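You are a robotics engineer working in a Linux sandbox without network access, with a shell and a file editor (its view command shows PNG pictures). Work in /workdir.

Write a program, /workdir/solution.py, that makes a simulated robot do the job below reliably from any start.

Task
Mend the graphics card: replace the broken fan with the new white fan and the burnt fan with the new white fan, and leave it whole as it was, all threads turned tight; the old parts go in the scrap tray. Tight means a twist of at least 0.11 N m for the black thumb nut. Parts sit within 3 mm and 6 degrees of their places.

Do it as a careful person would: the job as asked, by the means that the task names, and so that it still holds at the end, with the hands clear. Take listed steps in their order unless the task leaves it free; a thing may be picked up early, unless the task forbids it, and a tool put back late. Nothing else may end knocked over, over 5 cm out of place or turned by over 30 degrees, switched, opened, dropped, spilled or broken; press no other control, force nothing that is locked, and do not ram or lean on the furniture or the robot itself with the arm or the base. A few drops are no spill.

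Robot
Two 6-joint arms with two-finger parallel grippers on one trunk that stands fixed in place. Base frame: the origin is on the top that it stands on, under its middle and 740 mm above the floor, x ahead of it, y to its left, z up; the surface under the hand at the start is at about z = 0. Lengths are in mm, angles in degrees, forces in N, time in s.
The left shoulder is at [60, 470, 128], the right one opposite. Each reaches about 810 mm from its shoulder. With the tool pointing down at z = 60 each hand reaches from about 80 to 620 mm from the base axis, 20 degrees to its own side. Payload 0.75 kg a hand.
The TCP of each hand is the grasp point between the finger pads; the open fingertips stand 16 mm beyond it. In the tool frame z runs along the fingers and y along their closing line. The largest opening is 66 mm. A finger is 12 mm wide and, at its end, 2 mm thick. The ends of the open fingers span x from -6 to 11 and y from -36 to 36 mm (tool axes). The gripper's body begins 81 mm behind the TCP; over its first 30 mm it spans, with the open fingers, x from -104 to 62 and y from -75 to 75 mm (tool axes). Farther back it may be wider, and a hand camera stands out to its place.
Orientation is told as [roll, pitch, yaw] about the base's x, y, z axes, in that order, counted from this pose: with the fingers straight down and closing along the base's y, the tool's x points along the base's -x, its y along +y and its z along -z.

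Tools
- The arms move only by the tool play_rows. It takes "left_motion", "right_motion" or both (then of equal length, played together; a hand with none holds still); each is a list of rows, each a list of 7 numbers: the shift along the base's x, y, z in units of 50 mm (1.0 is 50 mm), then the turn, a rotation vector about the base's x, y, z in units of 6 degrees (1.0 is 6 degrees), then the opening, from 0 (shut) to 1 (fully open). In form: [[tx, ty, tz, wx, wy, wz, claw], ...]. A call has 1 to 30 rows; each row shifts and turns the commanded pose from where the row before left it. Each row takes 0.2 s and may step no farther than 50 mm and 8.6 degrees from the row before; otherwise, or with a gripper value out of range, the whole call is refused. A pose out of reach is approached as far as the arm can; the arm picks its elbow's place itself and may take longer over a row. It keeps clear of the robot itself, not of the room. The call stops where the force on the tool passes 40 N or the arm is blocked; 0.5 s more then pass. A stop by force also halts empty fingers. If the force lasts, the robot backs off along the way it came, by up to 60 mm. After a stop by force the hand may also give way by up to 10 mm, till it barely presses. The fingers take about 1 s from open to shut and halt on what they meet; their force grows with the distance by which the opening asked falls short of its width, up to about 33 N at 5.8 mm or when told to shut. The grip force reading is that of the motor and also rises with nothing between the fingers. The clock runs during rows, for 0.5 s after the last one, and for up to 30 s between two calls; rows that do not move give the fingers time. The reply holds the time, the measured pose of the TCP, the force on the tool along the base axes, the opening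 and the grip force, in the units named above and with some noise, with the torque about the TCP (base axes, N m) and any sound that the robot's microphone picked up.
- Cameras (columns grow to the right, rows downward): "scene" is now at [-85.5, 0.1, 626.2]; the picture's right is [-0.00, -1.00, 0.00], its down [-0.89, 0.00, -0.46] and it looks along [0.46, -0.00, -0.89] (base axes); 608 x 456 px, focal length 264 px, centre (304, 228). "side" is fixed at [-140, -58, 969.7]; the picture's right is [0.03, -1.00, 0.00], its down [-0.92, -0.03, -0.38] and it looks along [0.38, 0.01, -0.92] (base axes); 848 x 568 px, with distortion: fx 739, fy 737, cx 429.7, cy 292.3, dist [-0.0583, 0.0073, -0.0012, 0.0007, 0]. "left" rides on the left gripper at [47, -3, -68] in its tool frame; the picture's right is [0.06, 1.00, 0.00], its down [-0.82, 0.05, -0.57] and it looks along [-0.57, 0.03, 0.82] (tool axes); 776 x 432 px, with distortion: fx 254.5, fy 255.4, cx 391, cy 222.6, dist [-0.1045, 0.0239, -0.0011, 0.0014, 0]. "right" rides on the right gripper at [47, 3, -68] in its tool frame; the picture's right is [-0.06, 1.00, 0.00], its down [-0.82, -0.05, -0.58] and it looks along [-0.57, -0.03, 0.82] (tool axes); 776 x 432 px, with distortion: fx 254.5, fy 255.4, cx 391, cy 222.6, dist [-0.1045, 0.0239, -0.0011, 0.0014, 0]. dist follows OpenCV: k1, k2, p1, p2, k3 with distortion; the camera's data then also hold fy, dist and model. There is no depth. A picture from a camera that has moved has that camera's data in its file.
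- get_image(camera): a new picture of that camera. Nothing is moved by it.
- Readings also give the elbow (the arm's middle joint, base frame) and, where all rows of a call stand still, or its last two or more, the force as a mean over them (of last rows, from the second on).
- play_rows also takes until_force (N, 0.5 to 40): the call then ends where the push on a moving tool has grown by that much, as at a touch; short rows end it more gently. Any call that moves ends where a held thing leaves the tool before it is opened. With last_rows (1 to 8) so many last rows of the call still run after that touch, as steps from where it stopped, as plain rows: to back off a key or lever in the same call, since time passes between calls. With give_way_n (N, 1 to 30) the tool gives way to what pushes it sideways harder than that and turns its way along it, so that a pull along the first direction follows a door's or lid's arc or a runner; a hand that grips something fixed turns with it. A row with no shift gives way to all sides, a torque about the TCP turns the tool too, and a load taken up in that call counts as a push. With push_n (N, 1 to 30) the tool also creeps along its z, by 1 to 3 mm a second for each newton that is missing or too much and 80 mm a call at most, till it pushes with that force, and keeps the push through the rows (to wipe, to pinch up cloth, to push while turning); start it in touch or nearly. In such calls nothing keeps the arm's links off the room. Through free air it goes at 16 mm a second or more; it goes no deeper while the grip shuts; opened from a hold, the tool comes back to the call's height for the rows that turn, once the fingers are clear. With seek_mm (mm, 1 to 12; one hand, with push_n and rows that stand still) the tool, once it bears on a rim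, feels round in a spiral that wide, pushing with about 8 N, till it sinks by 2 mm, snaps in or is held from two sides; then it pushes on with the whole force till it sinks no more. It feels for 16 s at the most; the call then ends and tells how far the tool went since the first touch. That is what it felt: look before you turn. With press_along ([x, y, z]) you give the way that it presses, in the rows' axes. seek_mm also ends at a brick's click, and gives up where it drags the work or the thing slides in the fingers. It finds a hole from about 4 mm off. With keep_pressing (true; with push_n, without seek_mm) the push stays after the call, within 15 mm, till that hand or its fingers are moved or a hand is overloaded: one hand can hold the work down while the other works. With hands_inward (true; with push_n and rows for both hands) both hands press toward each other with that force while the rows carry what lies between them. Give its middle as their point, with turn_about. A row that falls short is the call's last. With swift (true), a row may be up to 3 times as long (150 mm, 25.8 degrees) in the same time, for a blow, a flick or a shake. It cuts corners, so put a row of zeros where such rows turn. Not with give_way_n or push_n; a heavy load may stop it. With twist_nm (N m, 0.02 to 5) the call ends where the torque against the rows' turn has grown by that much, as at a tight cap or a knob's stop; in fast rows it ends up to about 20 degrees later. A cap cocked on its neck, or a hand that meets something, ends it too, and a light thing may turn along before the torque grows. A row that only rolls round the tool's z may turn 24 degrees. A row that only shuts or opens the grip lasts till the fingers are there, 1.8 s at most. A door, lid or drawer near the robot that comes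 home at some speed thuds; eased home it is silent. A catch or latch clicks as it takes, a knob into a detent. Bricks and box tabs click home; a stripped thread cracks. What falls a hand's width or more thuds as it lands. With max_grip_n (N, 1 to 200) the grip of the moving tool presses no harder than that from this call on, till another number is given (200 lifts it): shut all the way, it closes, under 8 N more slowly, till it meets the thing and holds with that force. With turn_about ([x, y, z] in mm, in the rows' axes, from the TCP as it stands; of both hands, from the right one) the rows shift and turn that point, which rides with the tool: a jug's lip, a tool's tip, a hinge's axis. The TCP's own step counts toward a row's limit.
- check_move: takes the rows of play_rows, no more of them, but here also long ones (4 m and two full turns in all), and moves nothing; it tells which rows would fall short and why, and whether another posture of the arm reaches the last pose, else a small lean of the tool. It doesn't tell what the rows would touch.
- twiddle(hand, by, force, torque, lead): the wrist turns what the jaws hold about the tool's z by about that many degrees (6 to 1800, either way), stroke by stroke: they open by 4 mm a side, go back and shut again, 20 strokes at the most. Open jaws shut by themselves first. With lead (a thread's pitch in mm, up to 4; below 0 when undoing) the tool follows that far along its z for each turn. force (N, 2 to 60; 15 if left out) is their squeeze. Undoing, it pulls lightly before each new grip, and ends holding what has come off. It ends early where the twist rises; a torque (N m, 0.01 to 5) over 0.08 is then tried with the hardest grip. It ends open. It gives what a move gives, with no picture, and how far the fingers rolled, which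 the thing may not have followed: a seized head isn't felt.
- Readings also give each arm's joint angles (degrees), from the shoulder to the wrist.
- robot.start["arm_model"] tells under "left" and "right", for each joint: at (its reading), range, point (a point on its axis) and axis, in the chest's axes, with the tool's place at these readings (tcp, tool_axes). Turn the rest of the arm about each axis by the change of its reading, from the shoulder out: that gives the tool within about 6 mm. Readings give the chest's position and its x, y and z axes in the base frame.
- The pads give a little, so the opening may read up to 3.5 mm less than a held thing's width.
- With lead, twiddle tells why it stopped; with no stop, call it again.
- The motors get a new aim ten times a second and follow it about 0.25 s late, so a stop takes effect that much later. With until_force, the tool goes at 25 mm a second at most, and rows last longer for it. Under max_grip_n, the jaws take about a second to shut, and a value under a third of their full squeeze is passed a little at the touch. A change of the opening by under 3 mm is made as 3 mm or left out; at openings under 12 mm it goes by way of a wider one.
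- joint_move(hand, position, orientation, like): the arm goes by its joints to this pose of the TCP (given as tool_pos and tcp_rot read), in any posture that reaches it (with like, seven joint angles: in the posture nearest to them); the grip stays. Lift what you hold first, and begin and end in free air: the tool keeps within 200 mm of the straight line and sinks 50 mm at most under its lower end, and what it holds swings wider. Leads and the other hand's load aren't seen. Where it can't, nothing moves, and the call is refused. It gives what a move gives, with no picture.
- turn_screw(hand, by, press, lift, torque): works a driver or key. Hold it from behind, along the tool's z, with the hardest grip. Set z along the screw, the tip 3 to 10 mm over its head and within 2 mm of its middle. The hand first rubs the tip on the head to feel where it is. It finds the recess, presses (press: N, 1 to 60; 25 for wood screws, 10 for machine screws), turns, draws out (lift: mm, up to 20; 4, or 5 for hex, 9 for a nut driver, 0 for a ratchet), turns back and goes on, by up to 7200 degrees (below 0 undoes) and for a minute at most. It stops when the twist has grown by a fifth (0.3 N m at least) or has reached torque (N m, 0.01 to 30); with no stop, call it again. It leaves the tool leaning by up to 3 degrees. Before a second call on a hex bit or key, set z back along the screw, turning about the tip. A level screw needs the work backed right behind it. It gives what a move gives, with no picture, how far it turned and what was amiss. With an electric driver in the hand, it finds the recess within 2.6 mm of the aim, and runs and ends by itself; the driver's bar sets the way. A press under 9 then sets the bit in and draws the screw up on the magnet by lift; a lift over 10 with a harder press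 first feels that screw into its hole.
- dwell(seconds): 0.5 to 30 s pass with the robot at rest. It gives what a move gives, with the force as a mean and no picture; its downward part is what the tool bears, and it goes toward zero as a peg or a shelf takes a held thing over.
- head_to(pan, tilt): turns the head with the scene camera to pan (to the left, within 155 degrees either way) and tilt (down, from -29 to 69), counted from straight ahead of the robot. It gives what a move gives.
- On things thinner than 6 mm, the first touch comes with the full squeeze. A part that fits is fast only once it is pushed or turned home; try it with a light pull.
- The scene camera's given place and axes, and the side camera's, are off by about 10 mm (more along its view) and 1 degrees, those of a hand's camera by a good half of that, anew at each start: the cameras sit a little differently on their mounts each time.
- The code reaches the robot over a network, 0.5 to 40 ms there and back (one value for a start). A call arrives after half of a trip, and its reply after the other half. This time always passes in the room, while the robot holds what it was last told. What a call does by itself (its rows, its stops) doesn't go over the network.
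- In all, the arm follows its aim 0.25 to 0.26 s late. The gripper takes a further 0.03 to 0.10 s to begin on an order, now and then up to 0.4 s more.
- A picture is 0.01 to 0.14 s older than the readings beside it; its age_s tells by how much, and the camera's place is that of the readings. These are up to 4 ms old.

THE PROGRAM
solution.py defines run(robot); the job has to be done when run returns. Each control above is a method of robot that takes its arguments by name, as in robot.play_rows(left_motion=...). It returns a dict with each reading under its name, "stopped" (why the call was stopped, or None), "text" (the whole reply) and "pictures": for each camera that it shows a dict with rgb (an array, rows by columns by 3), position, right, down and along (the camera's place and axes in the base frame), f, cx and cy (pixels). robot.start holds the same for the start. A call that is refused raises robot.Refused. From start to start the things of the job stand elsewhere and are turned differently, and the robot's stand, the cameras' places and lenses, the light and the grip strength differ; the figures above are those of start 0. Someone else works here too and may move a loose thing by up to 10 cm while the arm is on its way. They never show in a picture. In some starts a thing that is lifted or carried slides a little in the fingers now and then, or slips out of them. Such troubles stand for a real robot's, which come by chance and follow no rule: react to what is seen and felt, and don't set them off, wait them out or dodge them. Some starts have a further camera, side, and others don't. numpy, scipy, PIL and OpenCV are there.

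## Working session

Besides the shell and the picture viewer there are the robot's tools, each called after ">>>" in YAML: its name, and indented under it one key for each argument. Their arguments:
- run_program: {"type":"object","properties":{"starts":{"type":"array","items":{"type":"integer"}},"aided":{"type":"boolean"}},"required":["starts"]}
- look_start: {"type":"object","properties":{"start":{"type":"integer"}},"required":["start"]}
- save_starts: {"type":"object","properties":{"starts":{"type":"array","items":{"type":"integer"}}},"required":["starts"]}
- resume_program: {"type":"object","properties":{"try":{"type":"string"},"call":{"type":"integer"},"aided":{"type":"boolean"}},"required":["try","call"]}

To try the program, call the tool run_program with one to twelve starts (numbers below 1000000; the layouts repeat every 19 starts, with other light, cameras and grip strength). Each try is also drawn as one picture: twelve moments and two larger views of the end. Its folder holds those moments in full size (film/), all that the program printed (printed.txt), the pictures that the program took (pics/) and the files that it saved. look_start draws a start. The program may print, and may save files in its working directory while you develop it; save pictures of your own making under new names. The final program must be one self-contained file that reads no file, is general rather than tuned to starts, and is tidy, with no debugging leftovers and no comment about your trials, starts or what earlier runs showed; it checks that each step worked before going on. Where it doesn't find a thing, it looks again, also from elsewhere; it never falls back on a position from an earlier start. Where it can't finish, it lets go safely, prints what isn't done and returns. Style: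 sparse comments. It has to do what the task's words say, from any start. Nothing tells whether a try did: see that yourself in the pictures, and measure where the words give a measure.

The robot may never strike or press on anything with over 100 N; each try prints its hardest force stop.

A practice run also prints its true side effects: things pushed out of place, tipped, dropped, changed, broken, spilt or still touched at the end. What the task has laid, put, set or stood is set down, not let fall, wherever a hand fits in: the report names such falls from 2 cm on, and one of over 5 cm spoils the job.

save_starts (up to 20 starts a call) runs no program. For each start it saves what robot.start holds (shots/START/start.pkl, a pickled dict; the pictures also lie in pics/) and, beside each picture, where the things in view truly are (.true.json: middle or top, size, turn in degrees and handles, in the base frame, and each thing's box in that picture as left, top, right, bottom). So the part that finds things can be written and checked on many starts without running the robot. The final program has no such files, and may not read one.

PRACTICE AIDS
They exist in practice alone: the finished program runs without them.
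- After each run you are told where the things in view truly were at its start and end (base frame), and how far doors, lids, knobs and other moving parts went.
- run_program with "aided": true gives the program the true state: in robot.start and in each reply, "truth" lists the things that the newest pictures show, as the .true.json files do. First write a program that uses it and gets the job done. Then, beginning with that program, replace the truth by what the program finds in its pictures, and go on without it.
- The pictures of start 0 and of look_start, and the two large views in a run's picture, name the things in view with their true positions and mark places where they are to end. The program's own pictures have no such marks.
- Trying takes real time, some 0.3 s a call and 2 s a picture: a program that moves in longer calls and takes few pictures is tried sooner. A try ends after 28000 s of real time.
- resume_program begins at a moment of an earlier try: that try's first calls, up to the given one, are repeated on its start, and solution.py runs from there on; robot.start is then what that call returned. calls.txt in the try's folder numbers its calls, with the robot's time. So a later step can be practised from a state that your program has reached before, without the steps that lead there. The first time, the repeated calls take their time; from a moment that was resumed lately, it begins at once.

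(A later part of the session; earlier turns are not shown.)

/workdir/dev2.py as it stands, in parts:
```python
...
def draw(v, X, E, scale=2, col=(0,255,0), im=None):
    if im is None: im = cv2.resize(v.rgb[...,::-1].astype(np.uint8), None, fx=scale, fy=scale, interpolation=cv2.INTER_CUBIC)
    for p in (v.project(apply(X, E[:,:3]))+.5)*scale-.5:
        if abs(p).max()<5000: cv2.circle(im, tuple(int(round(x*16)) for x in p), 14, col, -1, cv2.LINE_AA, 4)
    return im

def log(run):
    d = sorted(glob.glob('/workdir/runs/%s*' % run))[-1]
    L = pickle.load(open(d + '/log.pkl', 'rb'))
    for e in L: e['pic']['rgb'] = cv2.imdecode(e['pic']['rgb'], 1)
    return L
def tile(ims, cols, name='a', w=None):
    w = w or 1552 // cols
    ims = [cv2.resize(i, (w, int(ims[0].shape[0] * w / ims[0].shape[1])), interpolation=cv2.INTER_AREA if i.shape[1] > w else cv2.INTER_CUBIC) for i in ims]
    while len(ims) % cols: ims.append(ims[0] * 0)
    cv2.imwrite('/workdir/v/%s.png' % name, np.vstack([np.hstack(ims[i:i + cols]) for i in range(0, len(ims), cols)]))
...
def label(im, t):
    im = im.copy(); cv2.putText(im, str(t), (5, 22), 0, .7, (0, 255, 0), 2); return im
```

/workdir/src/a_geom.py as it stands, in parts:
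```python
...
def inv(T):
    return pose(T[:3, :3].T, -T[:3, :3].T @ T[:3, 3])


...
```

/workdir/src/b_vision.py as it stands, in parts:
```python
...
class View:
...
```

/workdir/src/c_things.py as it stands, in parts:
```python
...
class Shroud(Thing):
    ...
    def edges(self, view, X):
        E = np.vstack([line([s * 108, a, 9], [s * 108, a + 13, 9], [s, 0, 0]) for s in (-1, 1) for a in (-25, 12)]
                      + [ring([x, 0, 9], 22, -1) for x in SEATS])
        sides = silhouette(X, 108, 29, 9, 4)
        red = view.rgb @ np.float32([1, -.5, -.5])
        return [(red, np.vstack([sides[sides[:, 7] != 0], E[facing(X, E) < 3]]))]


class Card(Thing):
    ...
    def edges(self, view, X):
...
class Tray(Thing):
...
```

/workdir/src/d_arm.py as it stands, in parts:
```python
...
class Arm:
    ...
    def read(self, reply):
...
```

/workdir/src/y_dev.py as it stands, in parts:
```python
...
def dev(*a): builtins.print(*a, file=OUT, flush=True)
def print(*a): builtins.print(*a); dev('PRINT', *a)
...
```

>>> run_program:
  starts: [2,3,5,6,8,10,12,18]
  aided: true

```text
start 2: the program ran to its end; ended at 368 s after 268 calls; force stops 0; side effects: vga broken is still touched; picture: runs/030_start2/film.png
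truly, at the start (base frame, mm): clamped graphics card middle [220.0, 34.0, 36.0], turned -108.0 degrees; white fan middle [249.0, 402.0, 10.0], turned -119.0 degrees; white fan middle [220.0, 34.0, 54.0], turned -108.0 degrees; white fan middle [209.0, 328.0, 10.0], turned -119.0 degrees; red shroud middle [220.0, 34.0, 59.0], turned -108.0 degrees; black thumb nut middle [250.0, 128.0, 72.0], turned -108.0 degrees; black thumb nut middle [189.0, -61.0, 72.0], turned -108.0 degrees; broken fan middle [237.0, 89.0, 54.0], turned -108.0 degrees; burnt fan middle [202.0, -22.0, 54.0], turned -108.0 degrees; vga scrap top [249.0, -243.0, 4.0], turned -74.0 degrees; graphics card leaflet middle [476.0, 109.0, 133.0], turned -82.0 degrees; scrap tray middle [249.0, -243.0, 14.0], turned -74.0 degrees; spares tray middle [229.0, 365.0, 6.0], turned -119.0 degrees; yellow cloth middle [293.0, -587.0, 18.0], its own corners [[178.0, -602.0, 2.0], [280.0, -582.0, 1.0], [345.0, -509.0, 6.0], [255.0, -639.0, 2.0]], 22% lying open
truly, at the end (base frame, mm): clamped graphics card middle [220.0, 34.0, 36.0], turned -108.0 degrees; white fan middle [249.0, 402.0, 10.0], turned -119.0 degrees; white fan middle [220.0, 34.0, 54.0], turned -108.0 degrees; white fan middle [209.0, 328.0, 10.0], turned -119.0 degrees; red shroud middle [111.0, 176.0, 5.0], turned -101.0 degrees; black thumb nut middle [208.0, 239.0, 9.0], turned -36.0 degrees; black thumb nut middle [121.0, -135.0, 9.0], turned -14.0 degrees; broken fan middle [239.0, -189.0, 119.0], turned -74.0 degrees; burnt fan middle [202.0, -22.0, 54.0], turned -108.0 degrees; vga scrap top [251.0, -240.0, 4.0], turned -74.0 degrees; scrap tray middle [251.0, -240.0, 14.0], turned -74.0 degrees; spares tray middle [229.0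, 365.0, 6.0], turned -119.0 degrees; orange staff t-shirt middle [327.0, 697.0, 48.0], its own corners (two of the hem, then the upper outer ends) [[336.0, 603.0, 8.0], [308.0, 707.0, 6.0], [457.0, 617.0, 16.0], [268.0, 628.0, 5.0]], the middle of its top edge [360.0, 808.0, 8.0], 12% lying open; wash basket middle [350.0, 705.0, 35.0], turned -90.0 degrees; graphics card leaflet middle [476.0, 109.0, 133.0], turned -82.0 degrees; yellow cloth middle [293.0, -587.0, 18.0], its own corners [[178.0, -602.0, 2.0], [280.0, -582.0, 1.0], [345.0, -509.0, 6.0], [255.0, -639.0, 2.0]], 22% lying open
scrap_fan: something lies under the broken fan
scrap_fan: something lies under the broken fan
scrap_fan: something lies under the broken fan
scrap_fan: something lies under the broken fan
scrap_fan: something lies under the broken fan
scrap_fan: something lies under the broken fan
Traceback (most recent call last):
  File "solution.py", line 842, in attempt
    return step(*args)
  File "solution.py", line 1129, in scrap_fan
    self.put(arm, self.tray.T @ flat(self.slot, 0, 4))
    ~~~~~~~~^^^^^^^^^^^^^^^^^^^^^^^^^^^^^^^^^^^^^^^^^^
  File "solution.py", line 1037, in put
    raise Trouble(f'something lies under the {part.name}')
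<run_path>.Trouble: something lies under the broken fan

During handling of the above exception, another exception occurred:

Traceback (most recent call last):
  File "solution.py", line 1357, in run
    else: _run(robot)
          ~~~~^^^^^^^
  File "solution.py", line 1300, in run
    Job(robot).mend()
    ~~~~~~~~~~~~~~~^^
  File "solution.py", line 1291, in mend
    self.attempt(self.scrap_fan, x)
    ~~~~~~~~~~~~^^^^^^^^^^^^^^^^^^^
  File "solution.py", line 849, in attempt
    raise Trouble(trouble)
<run_path>.Trouble: something lies under the broken fan

start 3: the program ran to its end; ended at 816 s after 614 calls; force stops 0; side effects: none; picture: runs/030_start3/film.png
truly, at the start (base frame, mm): clamped graphics card middle [221.0, 21.0, 36.0], turned -110.0 degrees; white fan middle [224.0, 326.0, 10.0], turned -98.0 degrees; white fan middle [221.0, 21.0, 54.0], turned -110.0 degrees; white fan middle [211.0, 243.0, 10.0], turned -98.0 degrees; red shroud middle [221.0, 21.0, 59.0], turned -110.0 degrees; black thumb nut middle [255.0, 115.0, 72.0], turned -110.0 degrees; black thumb nut middle [188.0, -72.0, 72.0], turned -110.0 degrees; broken fan middle [241.0, 76.0, 54.0], turned -110.0 degrees; burnt fan middle [202.0, -33.0, 54.0], turned -110.0 degrees; vga scrap top [251.0, -284.0, 4.0], turned -80.0 degrees; graphics card leaflet middle [461.0, 130.0, 133.0], turned -86.0 degrees; spares tray middle [218.0, 285.0, 6.0], turned -98.0 degrees; scrap tray middle [251.0, -284.0, 14.0], turned -80.0 degrees
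truly, at the end (base frame, mm): clamped graphics card middle [221.0, 22.0, 36.0], turned -109.0 degrees; white fan middle [240.0, 76.0, 54.0], turned -109.0 degrees; white fan middle [221.0, 22.0, 54.0], turned -109.0 degrees; white fan middle [202.0, -33.0, 54.0], turned -110.0 degrees; red shroud middle [220.0, 21.0, 59.0], turned -110.0 degrees; black thumb nut middle [3.0, 150.0, 9.0], turned -64.0 degrees; black thumb nut middle [140.0, -161.0, 9.0], turned -20.0 degrees; broken fan middle [249.0, -256.0, 10.0], turned -81.0 degrees; burnt fan middle [259.0, -322.0, 10.0], turned -80.0 degrees; vga scrap top [251.0, -284.0, 4.0], turned -80.0 degrees; yellow cloth middle [293.0, -587.0, 18.0], its own corners [[178.0, -602.0, 2.0], [280.0, -582.0, 1.0], [345.0, -509.0, 6.0], [255.0, -639.0, 2.0]], 22% lying open; scrap tray middle [251.0, -284.0, 14.0], turned -80.0 degrees; spares tray middle [218.0, 285.0, 6.0], turned -98.0 degrees
fit_fan: the fan does not go into its seat
fit_fan: the fan does not go into its seat
fit_fan: the fan does not go into its seat
put_on_nut: the thumb nut is not to be seen
put_on_nut: the thumb nut is not to be seen
put_on_nut: the thumb nut is not to be seen
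put_on_nut: the thumb nut is not to be seen
put_on_nut: the thumb nut is not to be seen
put_on_nut: the thumb nut is not to be seen
Traceback (most recent call last):
  File "solution.py", line 842, in attempt
    return step(*args)
  File "solution.py", line 1272, in put_on_nut
    self.start_nut(arm, x)
    ~~~~~~~~~~~~~~^^^^^^^^
  File "solution.py", line 1231, in start_nut
    self.come_over(arm, nut, yaw)
    ~~~~~~~~~~~~~~^^^^^^^^^^^^^^^
  File "solution.py", line 1010, in come_over
    self.sight(arm, part, flat(0, 0, 0, yaw) @ down([10, 0, 115]), 1)
    ~~~~~~~~~~^^^^^^^^^^^^^^^^^^^^^^^^^^^^^^^^^^^^^^^^^^^^^^^^^^^^^^^
  File "solution.py", line 907, in sight
    raise Trouble(f'the {thing.name} is not to be seen')
<run_path>.Trouble: the thumb nut is not to be seen

During handling of the above exception, another exception occurred:

Traceback (most recent call last):
  File "solution.py", line 1357, in run
    else: _run(robot)
          ~~~~^^^^^^^
  File "solution.py", line 1300, in run
    Job(robot).mend()
    ~~~~~~~~~~~~~~~^^
  File "solution.py", line 1295, in mend
    self.attempt(self.put_on_nut, x)
    ~~~~~~~~~~~~^^^^^^^^^^^^^^^^^^^^
  File "solution.py", line 849, in attempt
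    raise Trouble(trouble)
<run_path>.Trouble: the thumb nut is not to be seen

start 5: the program ran to its end; ended at 877 s after 691 calls; force stops 0; side effects: none; picture: runs/030_start5/film.png
truly, at the start (base frame, mm): clamped graphics card middle [158.0, -24.0, 36.0], turned -96.0 degrees; white fan middle [194.0, 311.0, 10.0], turned -96.0 degrees; white fan middle [158.0, -24.0, 54.0], turned -96.0 degrees; white fan middle [203.0, 227.0, 10.0], turned 165.0 degrees; red shroud middle [158.0, -24.0, 59.0], turned -96.0 degrees; black thumb nut middle [168.0, 75.0, 72.0], turned -96.0 degrees; black thumb nut middle [148.0, -122.0, 72.0], turned -96.0 degrees; broken fan middle [164.0, 34.0, 54.0], turned -96.0 degrees; burnt fan middle [152.0, -82.0, 54.0], turned -96.0 degrees; vga scrap top [192.0, -297.0, 4.0], turned -113.0 degrees; scrap tray middle [192.0, -297.0, 14.0], turned -113.0 degrees; orange staff t-shirt middle [327.0, 647.0, 48.0], its own corners (two of the hem, then the upper outer ends) [[336.0, 553.0, 8.0], [308.0, 657.0, 6.0], [457.0, 567.0, 16.0], [268.0, 578.0, 5.0]], the middle of its top edge [360.0, 758.0, 8.0], 12% lying open; wash basket middle [350.0, 655.0, 35.0], turned -90.0 degrees; yellow cloth middle [293.0, -637.0, 18.0], its own corners [[178.0, -652.0, 2.0], [280.0, -632.0, 1.0], [345.0, -559.0, 6.0], [255.0, -689.0, 2.0]], 22% lying open; graphics card leaflet middle [427.0, 120.0, 133.0], turned -108.0 degrees; spares tray middle [190.0, 269.0, 6.0], turned -96.0 degrees
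truly, at the end (base frame, mm): clamped graphics card middle [158.0, -24.0, 36.0], turned -96.0 degrees; white fan middle [164.0, 34.0, 54.0], turned -96.0 degrees; white fan middle [158.0, -24.0, 54.0], turned -96.0 degrees; white fan middle [152.0, -82.0, 54.0], turned -96.0 degrees; red shroud middle [158.0, -23.0, 59.0], turned -95.0 degrees; black thumb nut middle [168.0, 75.0, 72.0], turned -56.0 degrees; black thumb nut middle [148.0, -122.0, 72.0], turned -7.0 degrees; broken fan middle [206.0, -265.0, 10.0], turned -113.0 degrees; burnt fan middle [178.0, -334.0, 10.0], turned -114.0 degrees; vga scrap top [192.0, -297.0, 4.0], turned -113.0 degrees; orange staff t-shirt middle [327.0, 647.0, 48.0], its own corners (two of the hem, then the upper outer ends) [[336.0, 553.0, 8.0], [308.0, 657.0, 6.0], [457.0, 567.0, 16.0], [268.0, 578.0, 5.0]], the middle of its top edge [360.0, 758.0, 8.0], 12% lying open; scrap tray middle [192.0, -297.0, 14.0], turned -113.0 degrees; yellow cloth middle [293.0, -637.0, 18.0], its own corners [[178.0, -652.0, 2.0], [280.0, -632.0, 1.0], [345.0, -559.0, 6.0], [255.0, -689.0, 2.0]], 22% lying open; wash basket middle [350.0, 655.0, 35.0], turned -90.0 degrees; spares tray middle [190.0, 269.0, 6.0], turned -96.0 degrees; graphics card leaflet middle [427.0, 120.0, 133.0], turned -108.0 degrees
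fit_fan: the fan does not go into its seat
fit_fan: the fan does not go into its seat
fit_fan: the fan does not go into its seat
put_on_shroud: the shroud does not go over the studs
put_on_shroud: the shroud does not go over the studs
put_on_shroud: the shroud does not go over the studs

start 6: the program ran to its end; ended at 815 s after 628 calls; force stops 0; side effects: none; picture: runs/030_start6/film.png
truly, at the start (base frame, mm): clamped graphics card middle [222.0, -61.0, 36.0], turned -78.0 degrees; white fan middle [208.0, 263.0, 10.0], turned -97.0 degrees; white fan middle [222.0, -61.0, 54.0], turned -78.0 degrees; white fan middle [197.0, 179.0, 10.0], turned -97.0 degrees; red shroud middle [222.0, -61.0, 59.0], turned -78.0 degrees; black thumb nut middle [202.0, 35.0, 72.0], turned -78.0 degrees; black thumb nut middle [242.0, -158.0, 72.0], turned -78.0 degrees; broken fan middle [210.0, -5.0, 54.0], turned -78.0 degrees; burnt fan middle [234.0, -118.0, 54.0], turned -78.0 degrees; vga scrap top [238.0, -354.0, 4.0], turned -69.0 degrees; orange staff t-shirt middle [327.0, 597.0, 48.0], its own corners (two of the hem, then the upper outer ends) [[336.0, 503.0, 8.0], [308.0, 607.0, 6.0], [457.0, 517.0, 16.0], [268.0, 528.0, 5.0]], the middle of its top edge [360.0, 708.0, 8.0], 12% lying open; wash basket middle [350.0, 605.0, 35.0], turned -90.0 degrees; scrap tray middle [238.0, -354.0, 14.0], turned -69.0 degrees; spares tray middle [203.0, 221.0, 6.0], turned -97.0 degrees
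truly, at the end (base frame, mm): clamped graphics card middle [222.0, -61.0, 36.0], turned -78.0 degrees; white fan middle [210.0, -5.0, 54.0], turned -78.0 degrees; white fan middle [222.0, -61.0, 54.0], turned -78.0 degrees; white fan middle [234.0, -118.0, 54.0], turned -78.0 degrees; red shroud middle [222.0, -60.0, 59.0], turned -78.0 degrees; black thumb nut middle [201.0, 36.0, 72.0], turned -29.0 degrees; black thumb nut middle [242.0, -158.0, 72.0], turned 35.0 degrees; broken fan middle [232.0, -319.0, 10.0], turned -70.0 degrees; burnt fan middle [254.0, -393.0, 10.0], turned -70.0 degrees; vga scrap top [239.0, -354.0, 4.0], turned -69.0 degrees; orange staff t-shirt middle [327.0, 597.0, 48.0], its own corners (two of the hem, then the upper outer ends) [[336.0, 503.0, 8.0], [308.0, 607.0, 6.0], [457.0, 517.0, 16.0], [268.0, 528.0, 5.0]], the middle of its top edge [360.0, 708.0, 8.0], 12% lying open; scrap tray middle [239.0, -354.0, 14.0], turned -69.0 degrees; wash basket middle [350.0, 605.0, 35.0], turned -90.0 degrees; yellow cloth middle [293.0, -687.0, 18.0], its own corners [[178.0, -702.0, 2.0], [280.0, -682.0, 1.0], [345.0, -609.0, 6.0], [255.0, -739.0, 2.0]], 22% lying open; spares tray middle [203.0, 221.0, 6.0], turned -97.0 degrees
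put_on_shroud: the shroud is not to be seen
put_on_nut: the thumb nut is not to be seen
put_on_nut: the thumb nut is not to be seen

start 8: the program ran to its end; ended at 934 s after 778 calls; force stops 0; side effects: none; picture: runs/030_start8/film.png
truly, at the start (base frame, mm): clamped graphics card middle [223.0, 162.0, 36.0], turned -81.0 degrees; white fan middle [239.0, 488.0, 10.0], turned -27.0 degrees; white fan middle [223.0, 162.0, 54.0], turned -81.0 degrees; white fan middle [226.0, 404.0, 10.0], turned -90.0 degrees; red shroud middle [223.0, 162.0, 59.0], turned -81.0 degrees; black thumb nut middle [208.0, 260.0, 72.0], turned -81.0 degrees; black thumb nut middle [238.0, 64.0, 72.0], turned -81.0 degrees; broken fan middle [214.0, 219.0, 54.0], turned -81.0 degrees; burnt fan middle [232.0, 105.0, 54.0], turned -81.0 degrees; vga scrap top [249.0, -144.0, 4.0], turned -79.0 degrees; yellow cloth middle [293.0, -487.0, 18.0], its own corners [[178.0, -502.0, 2.0], [280.0, -482.0, 1.0], [345.0, -409.0, 6.0], [255.0, -539.0, 2.0]], 22% lying open; graphics card leaflet middle [488.0, 141.0, 133.0], turned -102.0 degrees; spares tray middle [226.0, 446.0, 6.0], turned -90.0 degrees; scrap tray middle [249.0, -144.0, 14.0], turned -79.0 degrees
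truly, at the end (base frame, mm): clamped graphics card middle [217.0, 164.0, 36.0], turned -83.0 degrees; white fan middle [210.0, 222.0, 54.0], turned -83.0 degrees; white fan middle [217.0, 164.0, 54.0], turned -83.0 degrees; white fan middle [224.0, 107.0, 54.0], turned -83.0 degrees; red shroud middle [217.0, 164.0, 59.0], turned -83.0 degrees; black thumb nut middle [204.0, 263.0, 72.0], turned -21.0 degrees; black thumb nut middle [229.0, 66.0, 72.0], turned -26.0 degrees; broken fan middle [249.0, -124.0, 10.0], turned -79.0 degrees; burnt fan middle [255.0, -181.0, 10.0], turned -79.0 degrees; vga scrap top [249.0, -144.0, 4.0], turned -79.0 degrees; yellow cloth middle [293.0, -487.0, 18.0], its own corners [[178.0, -502.0, 2.0], [280.0, -482.0, 1.0], [345.0, -409.0, 6.0], [255.0, -539.0, 2.0]], 22% lying open; spares tray middle [227.0, 446.0, 6.0], turned -91.0 degrees; graphics card leaflet middle [488.0, 141.0, 133.0], turned -102.0 degrees; scrap tray middle [249.0, -144.0, 14.0], turned -79.0 degrees; orange staff t-shirt middle [327.0, 797.0, 48.0], its own corners (two of the hem, then the upper outer ends) [[336.0, 703.0, 8.0], [308.0, 807.0, 6.0], [457.0, 717.0, 16.0], [268.0, 728.0, 5.0]], the middle of its top edge [360.0, 908.0, 8.0], 12% lying open; wash basket middle [350.0, 805.0, 35.0], turned -90.0 degrees
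put_on_nut: the thumb nut is not to be seen
put_on_nut: the hand does not get to its place
put_on_nut: the fingers did not close on the thumb nut

start 10: the program ran to its end; ended at 565 s after 405 calls; force stops 0; side effects: vga broken was dropped, not set down; picture: runs/030_start10/film.png
truly, at the start (base frame, mm): clamped graphics card middle [170.0, 123.0, 36.0], turned -103.0 degrees; white fan middle [254.0, 428.0, 10.0], turned 154.0 degrees; white fan middle [170.0, 123.0, 54.0], turned -103.0 degrees; white fan middle [201.0, 365.0, 10.0], turned -120.0 degrees; red shroud middle [170.0, 123.0, 59.0], turned -103.0 degrees; black thumb nut middle [194.0, 219.0, 72.0], turned -103.0 degrees; black thumb nut middle [147.0, 27.0, 72.0], turned -103.0 degrees; broken fan middle [184.0, 179.0, 54.0], turned -103.0 degrees; burnt fan middle [157.0, 67.0, 54.0], turned -103.0 degrees; vga scrap top [234.0, -152.0, 4.0], turned -57.0 degrees; yellow cloth middle [293.0, -487.0, 18.0], its own corners [[178.0, -502.0, 2.0], [280.0, -482.0, 1.0], [345.0, -409.0, 6.0], [255.0, -539.0, 2.0]], 22% lying open; spares tray middle [222.0, 401.0, 6.0], turned -120.0 degrees; graphics card leaflet middle [465.0, 155.0, 133.0], turned -83.0 degrees; scrap tray middle [234.0, -152.0, 14.0], turned -57.0 degrees; orange staff t-shirt middle [327.0, 797.0, 48.0], its own corners (two of the hem, then the upper outer ends) [[336.0, 703.0, 8.0], [308.0, 807.0, 6.0], [457.0, 717.0, 16.0], [268.0, 728.0, 5.0]], the middle of its top edge [360.0, 908.0, 8.0], 12% lying open
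truly, at the end (base frame, mm): clamped graphics card middle [170.0, 123.0, 36.0], turned -104.0 degrees; white fan middle [254.0, 428.0, 10.0], turned 154.0 degrees; white fan middle [170.0, 123.0, 54.0], turned -104.0 degrees; white fan middle [201.0, 365.0, 10.0], turned -120.0 degrees; red shroud middle [47.0, 209.0, 5.0], turned -100.0 degrees; black thumb nut middle [-21.0, 251.0, 9.0], turned -74.0 degrees; black thumb nut middle [-28.0, 177.0, 9.0], turned -82.0 degrees; broken fan middle [265.0, 130.0, 6.0], turned 176.0 degrees; burnt fan middle [157.0, 67.0, 54.0], turned -104.0 degrees; vga scrap top [234.0, -152.0, 4.0], turned -57.0 degrees; yellow cloth middle [293.0, -487.0, 18.0], its own corners [[178.0, -502.0, 2.0], [280.0, -482.0, 1.0], [345.0, -409.0, 6.0], [255.0, -539.0, 2.0]], 22% lying open; graphics card leaflet middle [465.0, 155.0, 133.0], turned -83.0 degrees; spares tray middle [222.0, 401.0, 6.0], turned -120.0 degrees; scrap tray middle [234.0, -152.0, 14.0], turned -57.0 degrees
scrap_fan: the scrap tray is not to be seen
scrap_fan: the broken fan slipped out of the fingers
scrap_fan: the broken fan is not to be seen
scrap_fan: the broken fan is not to be seen
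scrap_fan: the broken fan is not to be seen
scrap_fan: the broken fan is not to be seen
Traceback (most recent call last):
  File "solution.py", line 842, in attempt
    return step(*args)
  File "solution.py", line 1123, in scrap_fan
    self.come_over(arm, fan, yaw)
    ~~~~~~~~~~~~~~^^^^^^^^^^^^^^^
  File "solution.py", line 1010, in come_over
    self.sight(arm, part, flat(0, 0, 0, yaw) @ down([10, 0, 115]), 1)
    ~~~~~~~~~~^^^^^^^^^^^^^^^^^^^^^^^^^^^^^^^^^^^^^^^^^^^^^^^^^^^^^^^
  File "solution.py", line 907, in sight
    raise Trouble(f'the {thing.name} is not to be seen')
<run_path>.Trouble: the broken fan is not to be seen

During handling of the above exception, another exception occurred:

Traceback (most recent call last):
  File "solution.py", line 1357, in run
    else: _run(robot)
          ~~~~^^^^^^^
  File "solution.py", line 1300, in run
    Job(robot).mend()
    ~~~~~~~~~~~~~~~^^
  File "solution.py", line 1291, in mend
    self.attempt(self.scrap_fan, x)
    ~~~~~~~~~~~~^^^^^^^^^^^^^^^^^^^
  File "solution.py", line 849, in attempt
    raise Trouble(trouble)
<run_path>.Trouble: the broken fan is not to be seen

start 12: the program ran to its end; ended at 557 s after 423 calls; force stops 0; side effects: vga fan2 is still touched; picture: runs/030_start12/film.png
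truly, at the start (base frame, mm): clamped graphics card middle [158.0, 28.0, 36.0], turned -94.0 degrees; white fan middle [187.0, 343.0, 10.0], turned -91.0 degrees; white fan middle [158.0, 28.0, 54.0], turned -94.0 degrees; white fan middle [186.0, 259.0, 10.0], turned -91.0 degrees; red shroud middle [158.0, 28.0, 59.0], turned -94.0 degrees; black thumb nut middle [164.0, 127.0, 72.0], turned -94.0 degrees; black thumb nut middle [151.0, -71.0, 72.0], turned -94.0 degrees; broken fan middle [162.0, 86.0, 54.0], turned -94.0 degrees; burnt fan middle [154.0, -30.0, 54.0], turned -94.0 degrees; vga scrap top [216.0, -259.0, 4.0], turned -69.0 degrees; graphics card leaflet middle [427.0, 95.0, 133.0], turned -72.0 degrees; scrap tray middle [216.0, -259.0, 14.0], turned -69.0 degrees; spares tray middle [186.0, 301.0, 6.0], turned -91.0 degrees
truly, at the end (base frame, mm): clamped graphics card middle [158.0, 28.0, 36.0], turned -94.0 degrees; white fan middle [162.0, 85.0, 54.0], turned -94.0 degrees; white fan middle [158.0, 28.0, 54.0], turned -94.0 degrees; white fan middle [154.0, -32.0, 116.0], turned -94.0 degrees; red shroud middle [38.0, 202.0, 5.0], turned -110.0 degrees; black thumb nut middle [-21.0, 261.0, 9.0], turned -65.0 degrees; black thumb nut middle [97.0, -163.0, 9.0], turned -15.0 degrees; broken fan middle [208.0, -229.0, 10.0], turned -70.0 degrees; burnt fan middle [233.0, -299.0, 10.0], turned -69.0 degrees; vga scrap top [216.0, -258.0, 4.0], turned -69.0 degrees; scrap tray middle [216.0, -258.0, 14.0], turned -69.0 degrees; yellow cloth middle [293.0, -587.0, 18.0], its own corners [[178.0, -602.0, 2.0], [280.0, -582.0, 1.0], [345.0, -509.0, 6.0], [255.0, -639.0, 2.0]], 22% lying open; graphics card leaflet middle [427.0, 95.0,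 133.0], turned -72.0 degrees; spares tray middle [186.0, 301.0, 6.0], turned -91.0 degrees
fit_fan: the fan does not go into its seat
fit_fan: the fan does not go into its seat
fit_fan: the fan does not go into its seat
fit_fan: the fan does not go into its seat
fit_fan: the fan does not go into its seat
fit_fan: the fan does not go into its seat
Traceback (most recent call last):
  File "solution.py", line 842, in attempt
    return step(*args)
  File "solution.py", line 1190, in fit_fan
    self.ease_fan_in(arm, self.card.T @ seat)
    ~~~~~~~~~~~~~~~~^^^^^^^^^^^^^^^^^^^^^^^^^
  File "solution.py", line 1178, in ease_fan_in
    raise Trouble('the fan does not go into its seat')
<run_path>.Trouble: the fan does not go into its seat

During handling of the above exception, another exception occurred:

Traceback (most recent call last):
  File "solution.py", line 1357, in run
    else: _run(robot)
          ~~~~^^^^^^^
  File "solution.py", line 1300, in run
    Job(robot).mend()
    ~~~~~~~~~~~~~~~^^
  File "solution.py", line 1292, in mend
    self.attempt(self.fit_fan, x)
    ~~~~~~~~~~~~^^^^^^^^^^^^^^^^^
  File "solution.py", line 849, in attempt
    raise Trouble(trouble)
<run_path>.Trouble: the fan does not go into its seat

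start 18: the program ran to its end; ended at 776 s after 594 calls; force stops 0; side effects: none; picture: runs/030_start18/film.png
truly, at the start (base frame, mm): clamped graphics card middle [269.0, -95.0, 36.0], turned -92.0 degrees; white fan middle [187.0, 279.0, 10.0], turned -92.0 degrees; white fan middle [269.0, -95.0, 54.0], turned -92.0 degrees; white fan middle [184.0, 195.0, 10.0], turned -92.0 degrees; red shroud middle [269.0, -95.0, 59.0], turned -92.0 degrees; black thumb nut middle [273.0, 4.0, 72.0], turned -92.0 degrees; black thumb nut middle [265.0, -194.0, 72.0], turned -92.0 degrees; broken fan middle [272.0, -37.0, 54.0], turned -92.0 degrees; burnt fan middle [267.0, -153.0, 54.0], turned -92.0 degrees; vga scrap top [235.0, -373.0, 4.0], turned -66.0 degrees; orange staff t-shirt middle [327.0, 597.0, 48.0], its own corners (two of the hem, then the upper outer ends) [[336.0, 503.0, 8.0], [308.0, 607.0, 6.0], [457.0, 517.0, 16.0], [268.0, 528.0, 5.0]], the middle of its top edge [360.0, 708.0, 8.0], 12% lying open; wash basket middle [350.0, 605.0, 35.0], turned -90.0 degrees; scrap tray middle [235.0, -373.0, 14.0], turned -66.0 degrees; spares tray middle [186.0, 237.0, 6.0], turned -92.0 degrees; yellow cloth middle [293.0, -687.0, 18.0], its own corners [[178.0, -702.0, 2.0], [280.0, -682.0, 1.0], [345.0, -609.0, 6.0], [255.0, -739.0, 2.0]], 22% lying open; graphics card leaflet middle [488.0, -105.0, 133.0], turned -82.0 degrees
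truly, at the end (base frame, mm): clamped graphics card middle [269.0, -94.0, 36.0], turned -92.0 degrees; white fan middle [271.0, -36.0, 54.0], turned -92.0 degrees; white fan middle [269.0, -94.0, 54.0], turned -92.0 degrees; white fan middle [267.0, -152.0, 54.0], turned -92.0 degrees; red shroud middle [268.0, -93.0, 59.0], turned -92.0 degrees; black thumb nut middle [272.0, 5.0, 72.0], turned -65.0 degrees; black thumb nut middle [265.0, -193.0, 72.0], turned 9.0 degrees; broken fan middle [222.0, -340.0, 10.0], turned -67.0 degrees; burnt fan middle [254.0, -414.0, 10.0], turned 114.0 degrees; vga scrap top [235.0, -373.0, 4.0], turned -66.0 degrees; scrap tray middle [235.0, -373.0, 14.0], turned -66.0 degrees; orange staff t-shirt middle [327.0, 597.0, 48.0], its own corners (two of the hem, then the upper outer ends) [[336.0, 503.0, 8.0], [308.0, 607.0, 6.0], [457.0, 517.0, 16.0], [268.0, 528.0, 5.0]], the middle of its top edge [360.0, 708.0, 8.0], 12% lying open; wash basket middle [350.0, 605.0, 35.0], turned -90.0 degrees; yellow cloth middle [293.0, -687.0, 18.0], its own corners [[178.0, -702.0, 2.0], [280.0, -682.0, 1.0], [345.0, -609.0, 6.0], [255.0, -739.0, 2.0]], 22% lying open; spares tray middle [186.0, 237.0, 6.0], turned -92.0 degrees; graphics card leaflet middle [488.0, -105.0, 133.0], turned -82.0 degrees
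```

```bash
cd /workdir && cat > lg.py <<'EOF'
import sys, re, glob
run, a, b = sys.argv[1], sys.argv[2], int(sys.argv[3])
skip = sys.argv[4].split(',') if len(sys.argv) > 4 else []
L = open(glob.glob('/workdir/runs/%s/dev.txt' % run)[0]).read().split('\n')
a, k = (a.split('@') + ['0'])[:2]
i = [i for i, l in enumerate(L) if a in l][int(k)]
for l in [l for l in L[i:] if not any(l.strip().startswith(s) for s in skip)][:b]:
    print(re.sub(r' +', ' ', l).replace('[ ', '[').replace(' ]', ']').replace('graphics card', 'card')[:200])
EOF
python3 lg.py 030_start2 'STEP scrap_fan' 32 settle
```

```text
STEP scrap_fan -58 t 289.0 264.5
 call 207
 plan right -7 -38
 look #21 right card s=0.95 [4.8 7.2 -2.] 109 0.97 off [0.76 0.26 0.5 -4.31 1.58 -2.28] T [217.32 27.15 0.01 -108.8 0.]
 look #22 right card s=0.90 [0. -0.8 0.] 63 0.83 off [0.72 0.23 0.53 -4.37 1.67 -2.39] T [217.53 27.12 0. -108.72 0.]
 look #23 right scrap tray s=0.81 [-4. -30. 0.] 61 1.00 off [0.71 0.18 0.33 -4.66 1.85 -2.38] T [236.81 -224.76 -0.16 -74.49 0.03]
 look #24 right scrap tray s=0.84 [6. 6. 0.] 70 1.00 off [0.68 0.16 0.26 -4.66 1.73 -2.38] T [240.58 -229.93 -0.51 -74.64 0.02]
 inspect broken fan [-0.65 -0.03 -1.95 -0.06 -0.06 -0.01] 32 0.8
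 put broken fan [1.8 1.86 12.07 1.12 -0.5 0.05]
PRINT scrap_fan: something lies under the broken fan
STEP scrap_fan -58 t 293.2 324.5
 call 233
 look #26 right scrap tray s=0.84 [2. 6. 0.] 69 1.00 off [0.67 0.17 0.28 -4.64 1.8 -2.38] T [240.38 -229.67 -0.5 -74.55 0.01]
 inspect broken fan [0. 0. 0. 0. 0. 0.] 0 0.0
 put broken fan [0.79 0.92 11.79 0.81 -0.28 0.26]
PRINT scrap_fan: something lies under the broken fan
STEP scrap_fan -58 t 293.2 333.3
 call 240
 look #28 right scrap tray s=0.84 [6. 6. 0.] 70 1.00 off [0.61 0.2 0.3 -4.67 1.76 -2.38] T [242.43 -235.3 -0.11 -74.58 0.01]
 inspect broken fan [0. 0. 0. 0. 0. 0.] 0 0.0
 put broken fan [1.13 1.9 10.1 0.75 -0.24 -0.13]
PRINT scrap_fan: something lies under the broken fan
STEP scrap_fan -58 t 293.2 341.9
 call 247
 look #30 right scrap tray s=0.84 [4. 6. 0.] 69 1.00 off [0.74 0.24 0.23 -4.69 1.7 -2.5] T [243.36 -231.78 -0.18 -74.4 0.02]
 inspect broken fan [0. 0. 0. 0. 0. 0.] 0 0.0
 put broken fan [-0.91 1.79 10.07 0.8 -0.19 -0.12]
PRINT scrap_fan: something lies under the broken fan
STEP scrap_fan -58 t 293.2 350.7
 call 254
 look #32 right scrap tray s=0.84 [4. 4. 0.] 69 1.00 off [0.76 0.2 0.23 -4.72 1.72 -2.51] T [243.31 -231.84 -0.2 -74.43 0.02]
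 inspect broken fan [0. 0. 0. 0. 0. 0.] 0 0.0
```

```bash
cd /workdir && cat > t3.py <<'EOF'
exec(open('dev2.py').read())
L = log('030_start2')
ims=[]
for i in (23,24,25,27):
    e=L[i]; v=View(e['pic'])
    im = cv2.resize(v.rgb[...,::-1].astype(np.uint8), None, fx=1, fy=1)
    if 'T' in e:
        X = inv(e['at']@e['M'])@e['T']
        im = draw(v, X, Tray('t').edges(v,X)[0][1], scale=1)
    ims.append(label(im,i))
tile(ims,2)
EOF
python3 t3.py
```

```text
(no output)
```

View /workdir/v/a.png

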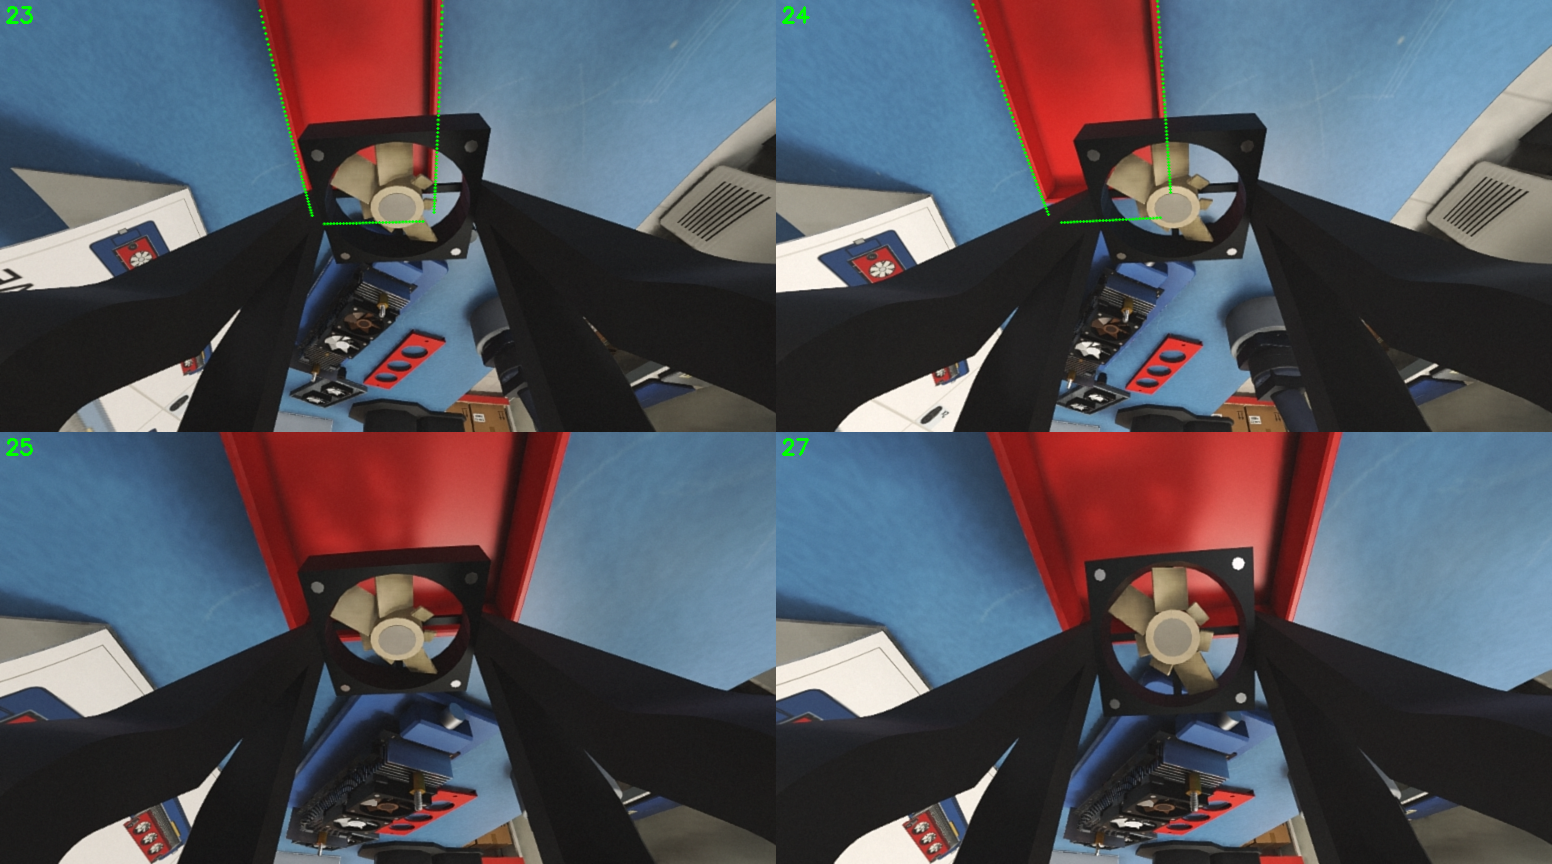

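```bash
cd /workdir && python3 lg.py 030_start3 'STEP put_on_nut' 22 settle; echo ======; python3 lg.py 030_start6 'STEP put_on_shroud' 14 settle; echo ...; python3 lg.py 030_start6 'STEP put_on_nut' 60 settle,twist,over,call | grep -v "right card\|left card"
```

```text
STEP put_on_nut -99 t 567.1 422.4
 call 434
 look #59 left thumb nut s=0.91 [-4. 1. 0.] 21 0.58 off [-0.03 -0.32 0.16 0.97 -1.47 1.28] T [11.22 155.73 -0.18 -99.55 0.]
 NOT SEEN thumb nut [(0.91, array([-4., 1., 0.])), (0.12, array([-40., 3., 0.])), (0.03, array([39., 22., 0.]))]
 candidates thumb nut [(0.87, array([8., 153.])), (0.65, array([-24., 39.])), (0.39, array([44., 44.])), (0.36, array([14., 57.])), (0.21, array([149., 218.]))]
 look #61 left thumb nut s=0.91 [-4. 1. 0.] 15 0.42 off [-0.03 -0.31 0.25 0.92 -1.5 1.29] T [10.37 155.36 0.12 -99.55 0.]
 NOT SEEN thumb nut [(0.91, array([-4., 1., 0.])), (0.07, array([-40., 5., 0.])), (0.03, array([37., 19., 0.]))]
 candidates thumb nut [(1.05, array([-6., 159.])), (0.44, array([28., 36.])), (0.38, array([-141., 45.])), (0.35, array([-4., 35.])), (0.28, array([-81., 34.]))]
 look #63 left thumb nut s=0.89 [-4. 1. 0.] 18 0.50 off [-0.03 -0.31 0.07 0.95 -1.38 1.27] T [11.05 155.09 -0.59 -99.55 0.]
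 NOT SEEN thumb nut [(0.89, array([-4., 1., 0.])), (0.04, array([-40., 9., 0.])), (0.03, array([39., 19., 0.]))]
 candidates thumb nut [(0.8, array([8., 153.])), (0.64, array([-20., 41.])), (0.42, array([44., 42.])), (0.4, array([17., 56.])), (0.19, array([21., 17.]))]
 look #65 left thumb nut s=0.90 [-3. 1. 0.] 15 0.42 off [-0.04 -0.31 0.13 0.93 -1.43 1.27] T [9.83 154.29 -0.33 -99.55 0.]
 NOT SEEN thumb nut [(0.9, array([-3., 1., 0.])), (0.03, array([38., 18., 0.])), (0.01, array([-40., 8., 0.]))]
 candidates thumb nut [(1.06, array([-7., 153.])), (0.46, array([25., 29.])), (0.36, array([-33., 27.])), (0.34, array([-7., 27.])), (0.25, array([8., 55.]))]
 look #67 left thumb nut s=0.90 [-4. 1. 0.] 16 0.44 off [-0.03 -0.32 0.26 0.94 -1.51 1.29] T [10.64 156.41 0.17 -99.55 0.]
 NOT SEEN thumb nut [(0.9, array([-4., 1., 0.])), (0.04, array([39., 18., 0.])), (0.01, array([-40., -22., 0.]))]
 candidates thumb nut [(0.81, array([8., 153.])), (0.61, array([-15., 43.])), (0.43, array([44., 42.])), (0.25, array([14., 19.])), (0.13, array([-60., 286.]))]
 look #69 left thumb nut s=0.90 [-4. 1. 0.] 18 0.50 off [-0.01 -0.31 0.25 0.91 -1.49 1.29] T [11.67 156.07 0.11 -99.55 0.]
 NOT SEEN thumb nut [(0.9, array([-4., 1., 0.])), (0.03, array([37., 19., 0.])), (0.0, array([-3., 40., 0.]))]
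 candidates thumb nut [(1.08, array([-6., 163.])), (0.51, array([-102., 79.])), (0.48, array([-84., 70.])), (0.46, array([-64., 61.])), (0.39, array([29., 43.]))]
 look #71 left thumb nut s=0.90 [-4. 1. 0.] 17 0.47 off [-0.03 -0.3 0.17 0.93 -1.45 1.28] T [10.78 156.21 -0.15 -99.55 0.]
 NOT SEEN thumb nut [(0.9, array([-4., 1., 0.])), (0.03, array([37., 19., 0.])), (0.0, array([-40., -23., 0.]))]
======
STEP put_on_shroud t 457.8 414.2
 call 336
 look #48 right shroud s=0.93 [-6. 0. 0.] 153 1.00 off [-0.54 -0.14 -0.23 2.23 -1.3 -1.42] T [92.78 -176.79 0.24 -88.95 0.01]
 NOT SEEN shroud [(0.15, array([-8., -12., -14.]))]
PRINT put_on_shroud: the shroud is not to be seen
STEP put_on_shroud t 462.5 470.5
 call 342
 look #50 right shroud s=0.51 [40. -24. 2.] 104 1.00 off [-0.5 -0.09 -0.27 2.11 -1.38 -1.42] T [69.18 -226.07 0.32 -88.95 0.03]
 look #51 right shroud s=0.92 [0. 0. 0.] 154 1.00 off [-0.53 -0.15 -0.15 2.14 -1.42 -1.51] T [69.32 -226.84 0.39 -88.97 0.02]
 look #52 right shroud s=0.91 [2. 0. 0.] 145 1.00 off [-0.46 -0.08 -0.36 2.08 -1.17 -1.58] T [69.76 -227.52 0.54 -88.94 0.05]
 look #53 right card s=0.86 [-1.6 1.6 -1.] 37 0.86 off [-0.46 -0.08 -0.37 2.12 -1.2 -1.58] T [225.15 -59.41 -0. -78.37 0.]
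 look #54 right card s=0.85 [0. 0.8 0.] 72 0.87 off [-0.44 -0.08 -0.33 2.15 -1.18 -1.6] T [225.13 -59.49 -0. -78.37 0.]
 look #55 right card s=0.90 [0. 0. 0.] 56 0.88 off [-0.44 -0.11 -0.32 2.16 -1.16 -1.57] T [225.2 -59.48 -0. -78.4 0.]
 inspect shroud [0.04 -0.04 0.13 0.09 -0.02 0.25] 128 1.0
...
STEP put_on_nut -99 t 462.5 499.0
 look #57 left thumb nut s=1.06 [-3. 4. 0.] 12 0.33 off [0.09 0.69 -0.76 -0.84 0.39 -0.28] T [111.49 115.51 0.04 -82.36 0.]
 look #57 left thumb nut s=0.47 [40. 40. 0.] 15 0.42 off [0.13 0.56 -1.03 -0.79 0.55 -0.29] T [155.87 73.75 -0.32 -82.36 0.]
 NOT SEEN thumb nut [(1.06, array([-3., 4., 0.])), (0.47, array([40., 40., 0.])), (0.23, array([-32., 40., 0.]))]
 candidates thumb nut [(0.95, array([112., 116.])), (0.67, array([181., 7.])), (0.66, array([213., 79.])), (0.6, array([184., 72.])), (0.55, array([240., 53.]))]
 look #59 left thumb nut s=1.02 [-3. 4. 0.] 13 0.36 off [0.1 0.74 -0.68 -0.87 0.35 -0.28] T [111.72 116.62 0.14 -82.36 0.]
 look #59 left thumb nut s=0.49 [40. 40. 0.] 17 0.47 off [0.1 0.86 -0.45 -0.96 0.3 -0.27] T [151.94 81.15 0.39 -82.36 0.]
 NOT SEEN thumb nut [(1.02, array([-3., 4., 0.])), (0.49, array([40., 40., 0.])), (0.22, array([-32., 40., 0.]))]
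 candidates thumb nut [(1.16, array([120., 109.])), (0.55, array([190., 38.])), (0.54, array([192., 16.])), (0.47, array([49., -26.])), (0.46, array([49., 27.]))]
 look #61 left thumb nut s=1.01 [-3. 4. 0.] 30 0.83 off [0.07 0.83 -0.37 -1. 0.3 -0.27] T [109.47 115.98 0.38 -82.36 0.]
 look #62 left thumb nut s=1.13 [-3. 1. 0.] 10 0.28 off [0.18 0.71 -0.58 -1.22 0.29 -0.26] T [110.64 115.89 0.4 -82.36 0.]
 NOT SEEN thumb nut [(1.13, array([-3., 1., 0.]))]
PRINT put_on_nut: the thumb nut is not to be seen
STEP put_on_nut -99 t 521.6 503.0
 look #63 left thumb nut s=0.99 [-3. 3. 0.] 31 0.86 off [0.06 0.9 -0.31 -0.97 0.32 -0.28] T [109.17 116.77 0.44 -82.36 0.]
 look #64 left thumb nut s=1.01 [-4. 1. 0.] 11 0.31 off [0.1 0.9 -0.62 -1.02 0.43 -0.29] T [109.47 117.49 0.58 -82.36 0.]
 NOT SEEN thumb nut [(1.01, array([-4., 1., 0.]))]
PRINT put_on_nut: the thumb nut is not to be seen
STEP put_on_nut -99 t 526.3 503.0
 look #65 left thumb nut s=1.00 [-3. 3. 0.] 30 0.83 off [0.05 0.95 -0.3 -0.97 0.43 -0.28] T [109.07 117.38 0.41 -82.36 0.]
 look #66 left thumb nut s=1.07 [-4. 1. 0.] 31 0.86 off [0.01 0.8 -0.23 -0.87 0.48 -0.27] T [108.48 118.02 0.28 -82.36 0.]
 inspect thumb nut [-0.21 0.04 0.85 -0.02 -0.03 -0.] 20 1.0
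 held fast 0.09686472374558264
STEP put_on_nut 99 t 663.3 503.0
 look #70 right thumb nut s=1.23 [6. 2. 0.] 36 1.00 off [-0.44 -0.09 -0.25 2.12 -1.19 -1.56] T [8.49 -150.39 0.4 99.57 0.]
 look #71 right thumb nut s=1.25 [1. -2. 0.] 36 1.00 off [-0.39 -0.04 -0.27 2.15 -1.16 -1.57] T [8.72 -150.61 0.46 99.57 0.]
 inspect thumb nut [0. 0.03 0.81 -0.03 -0.03 -0.] 24 1.0
 held fast -0.09958582814428496
```

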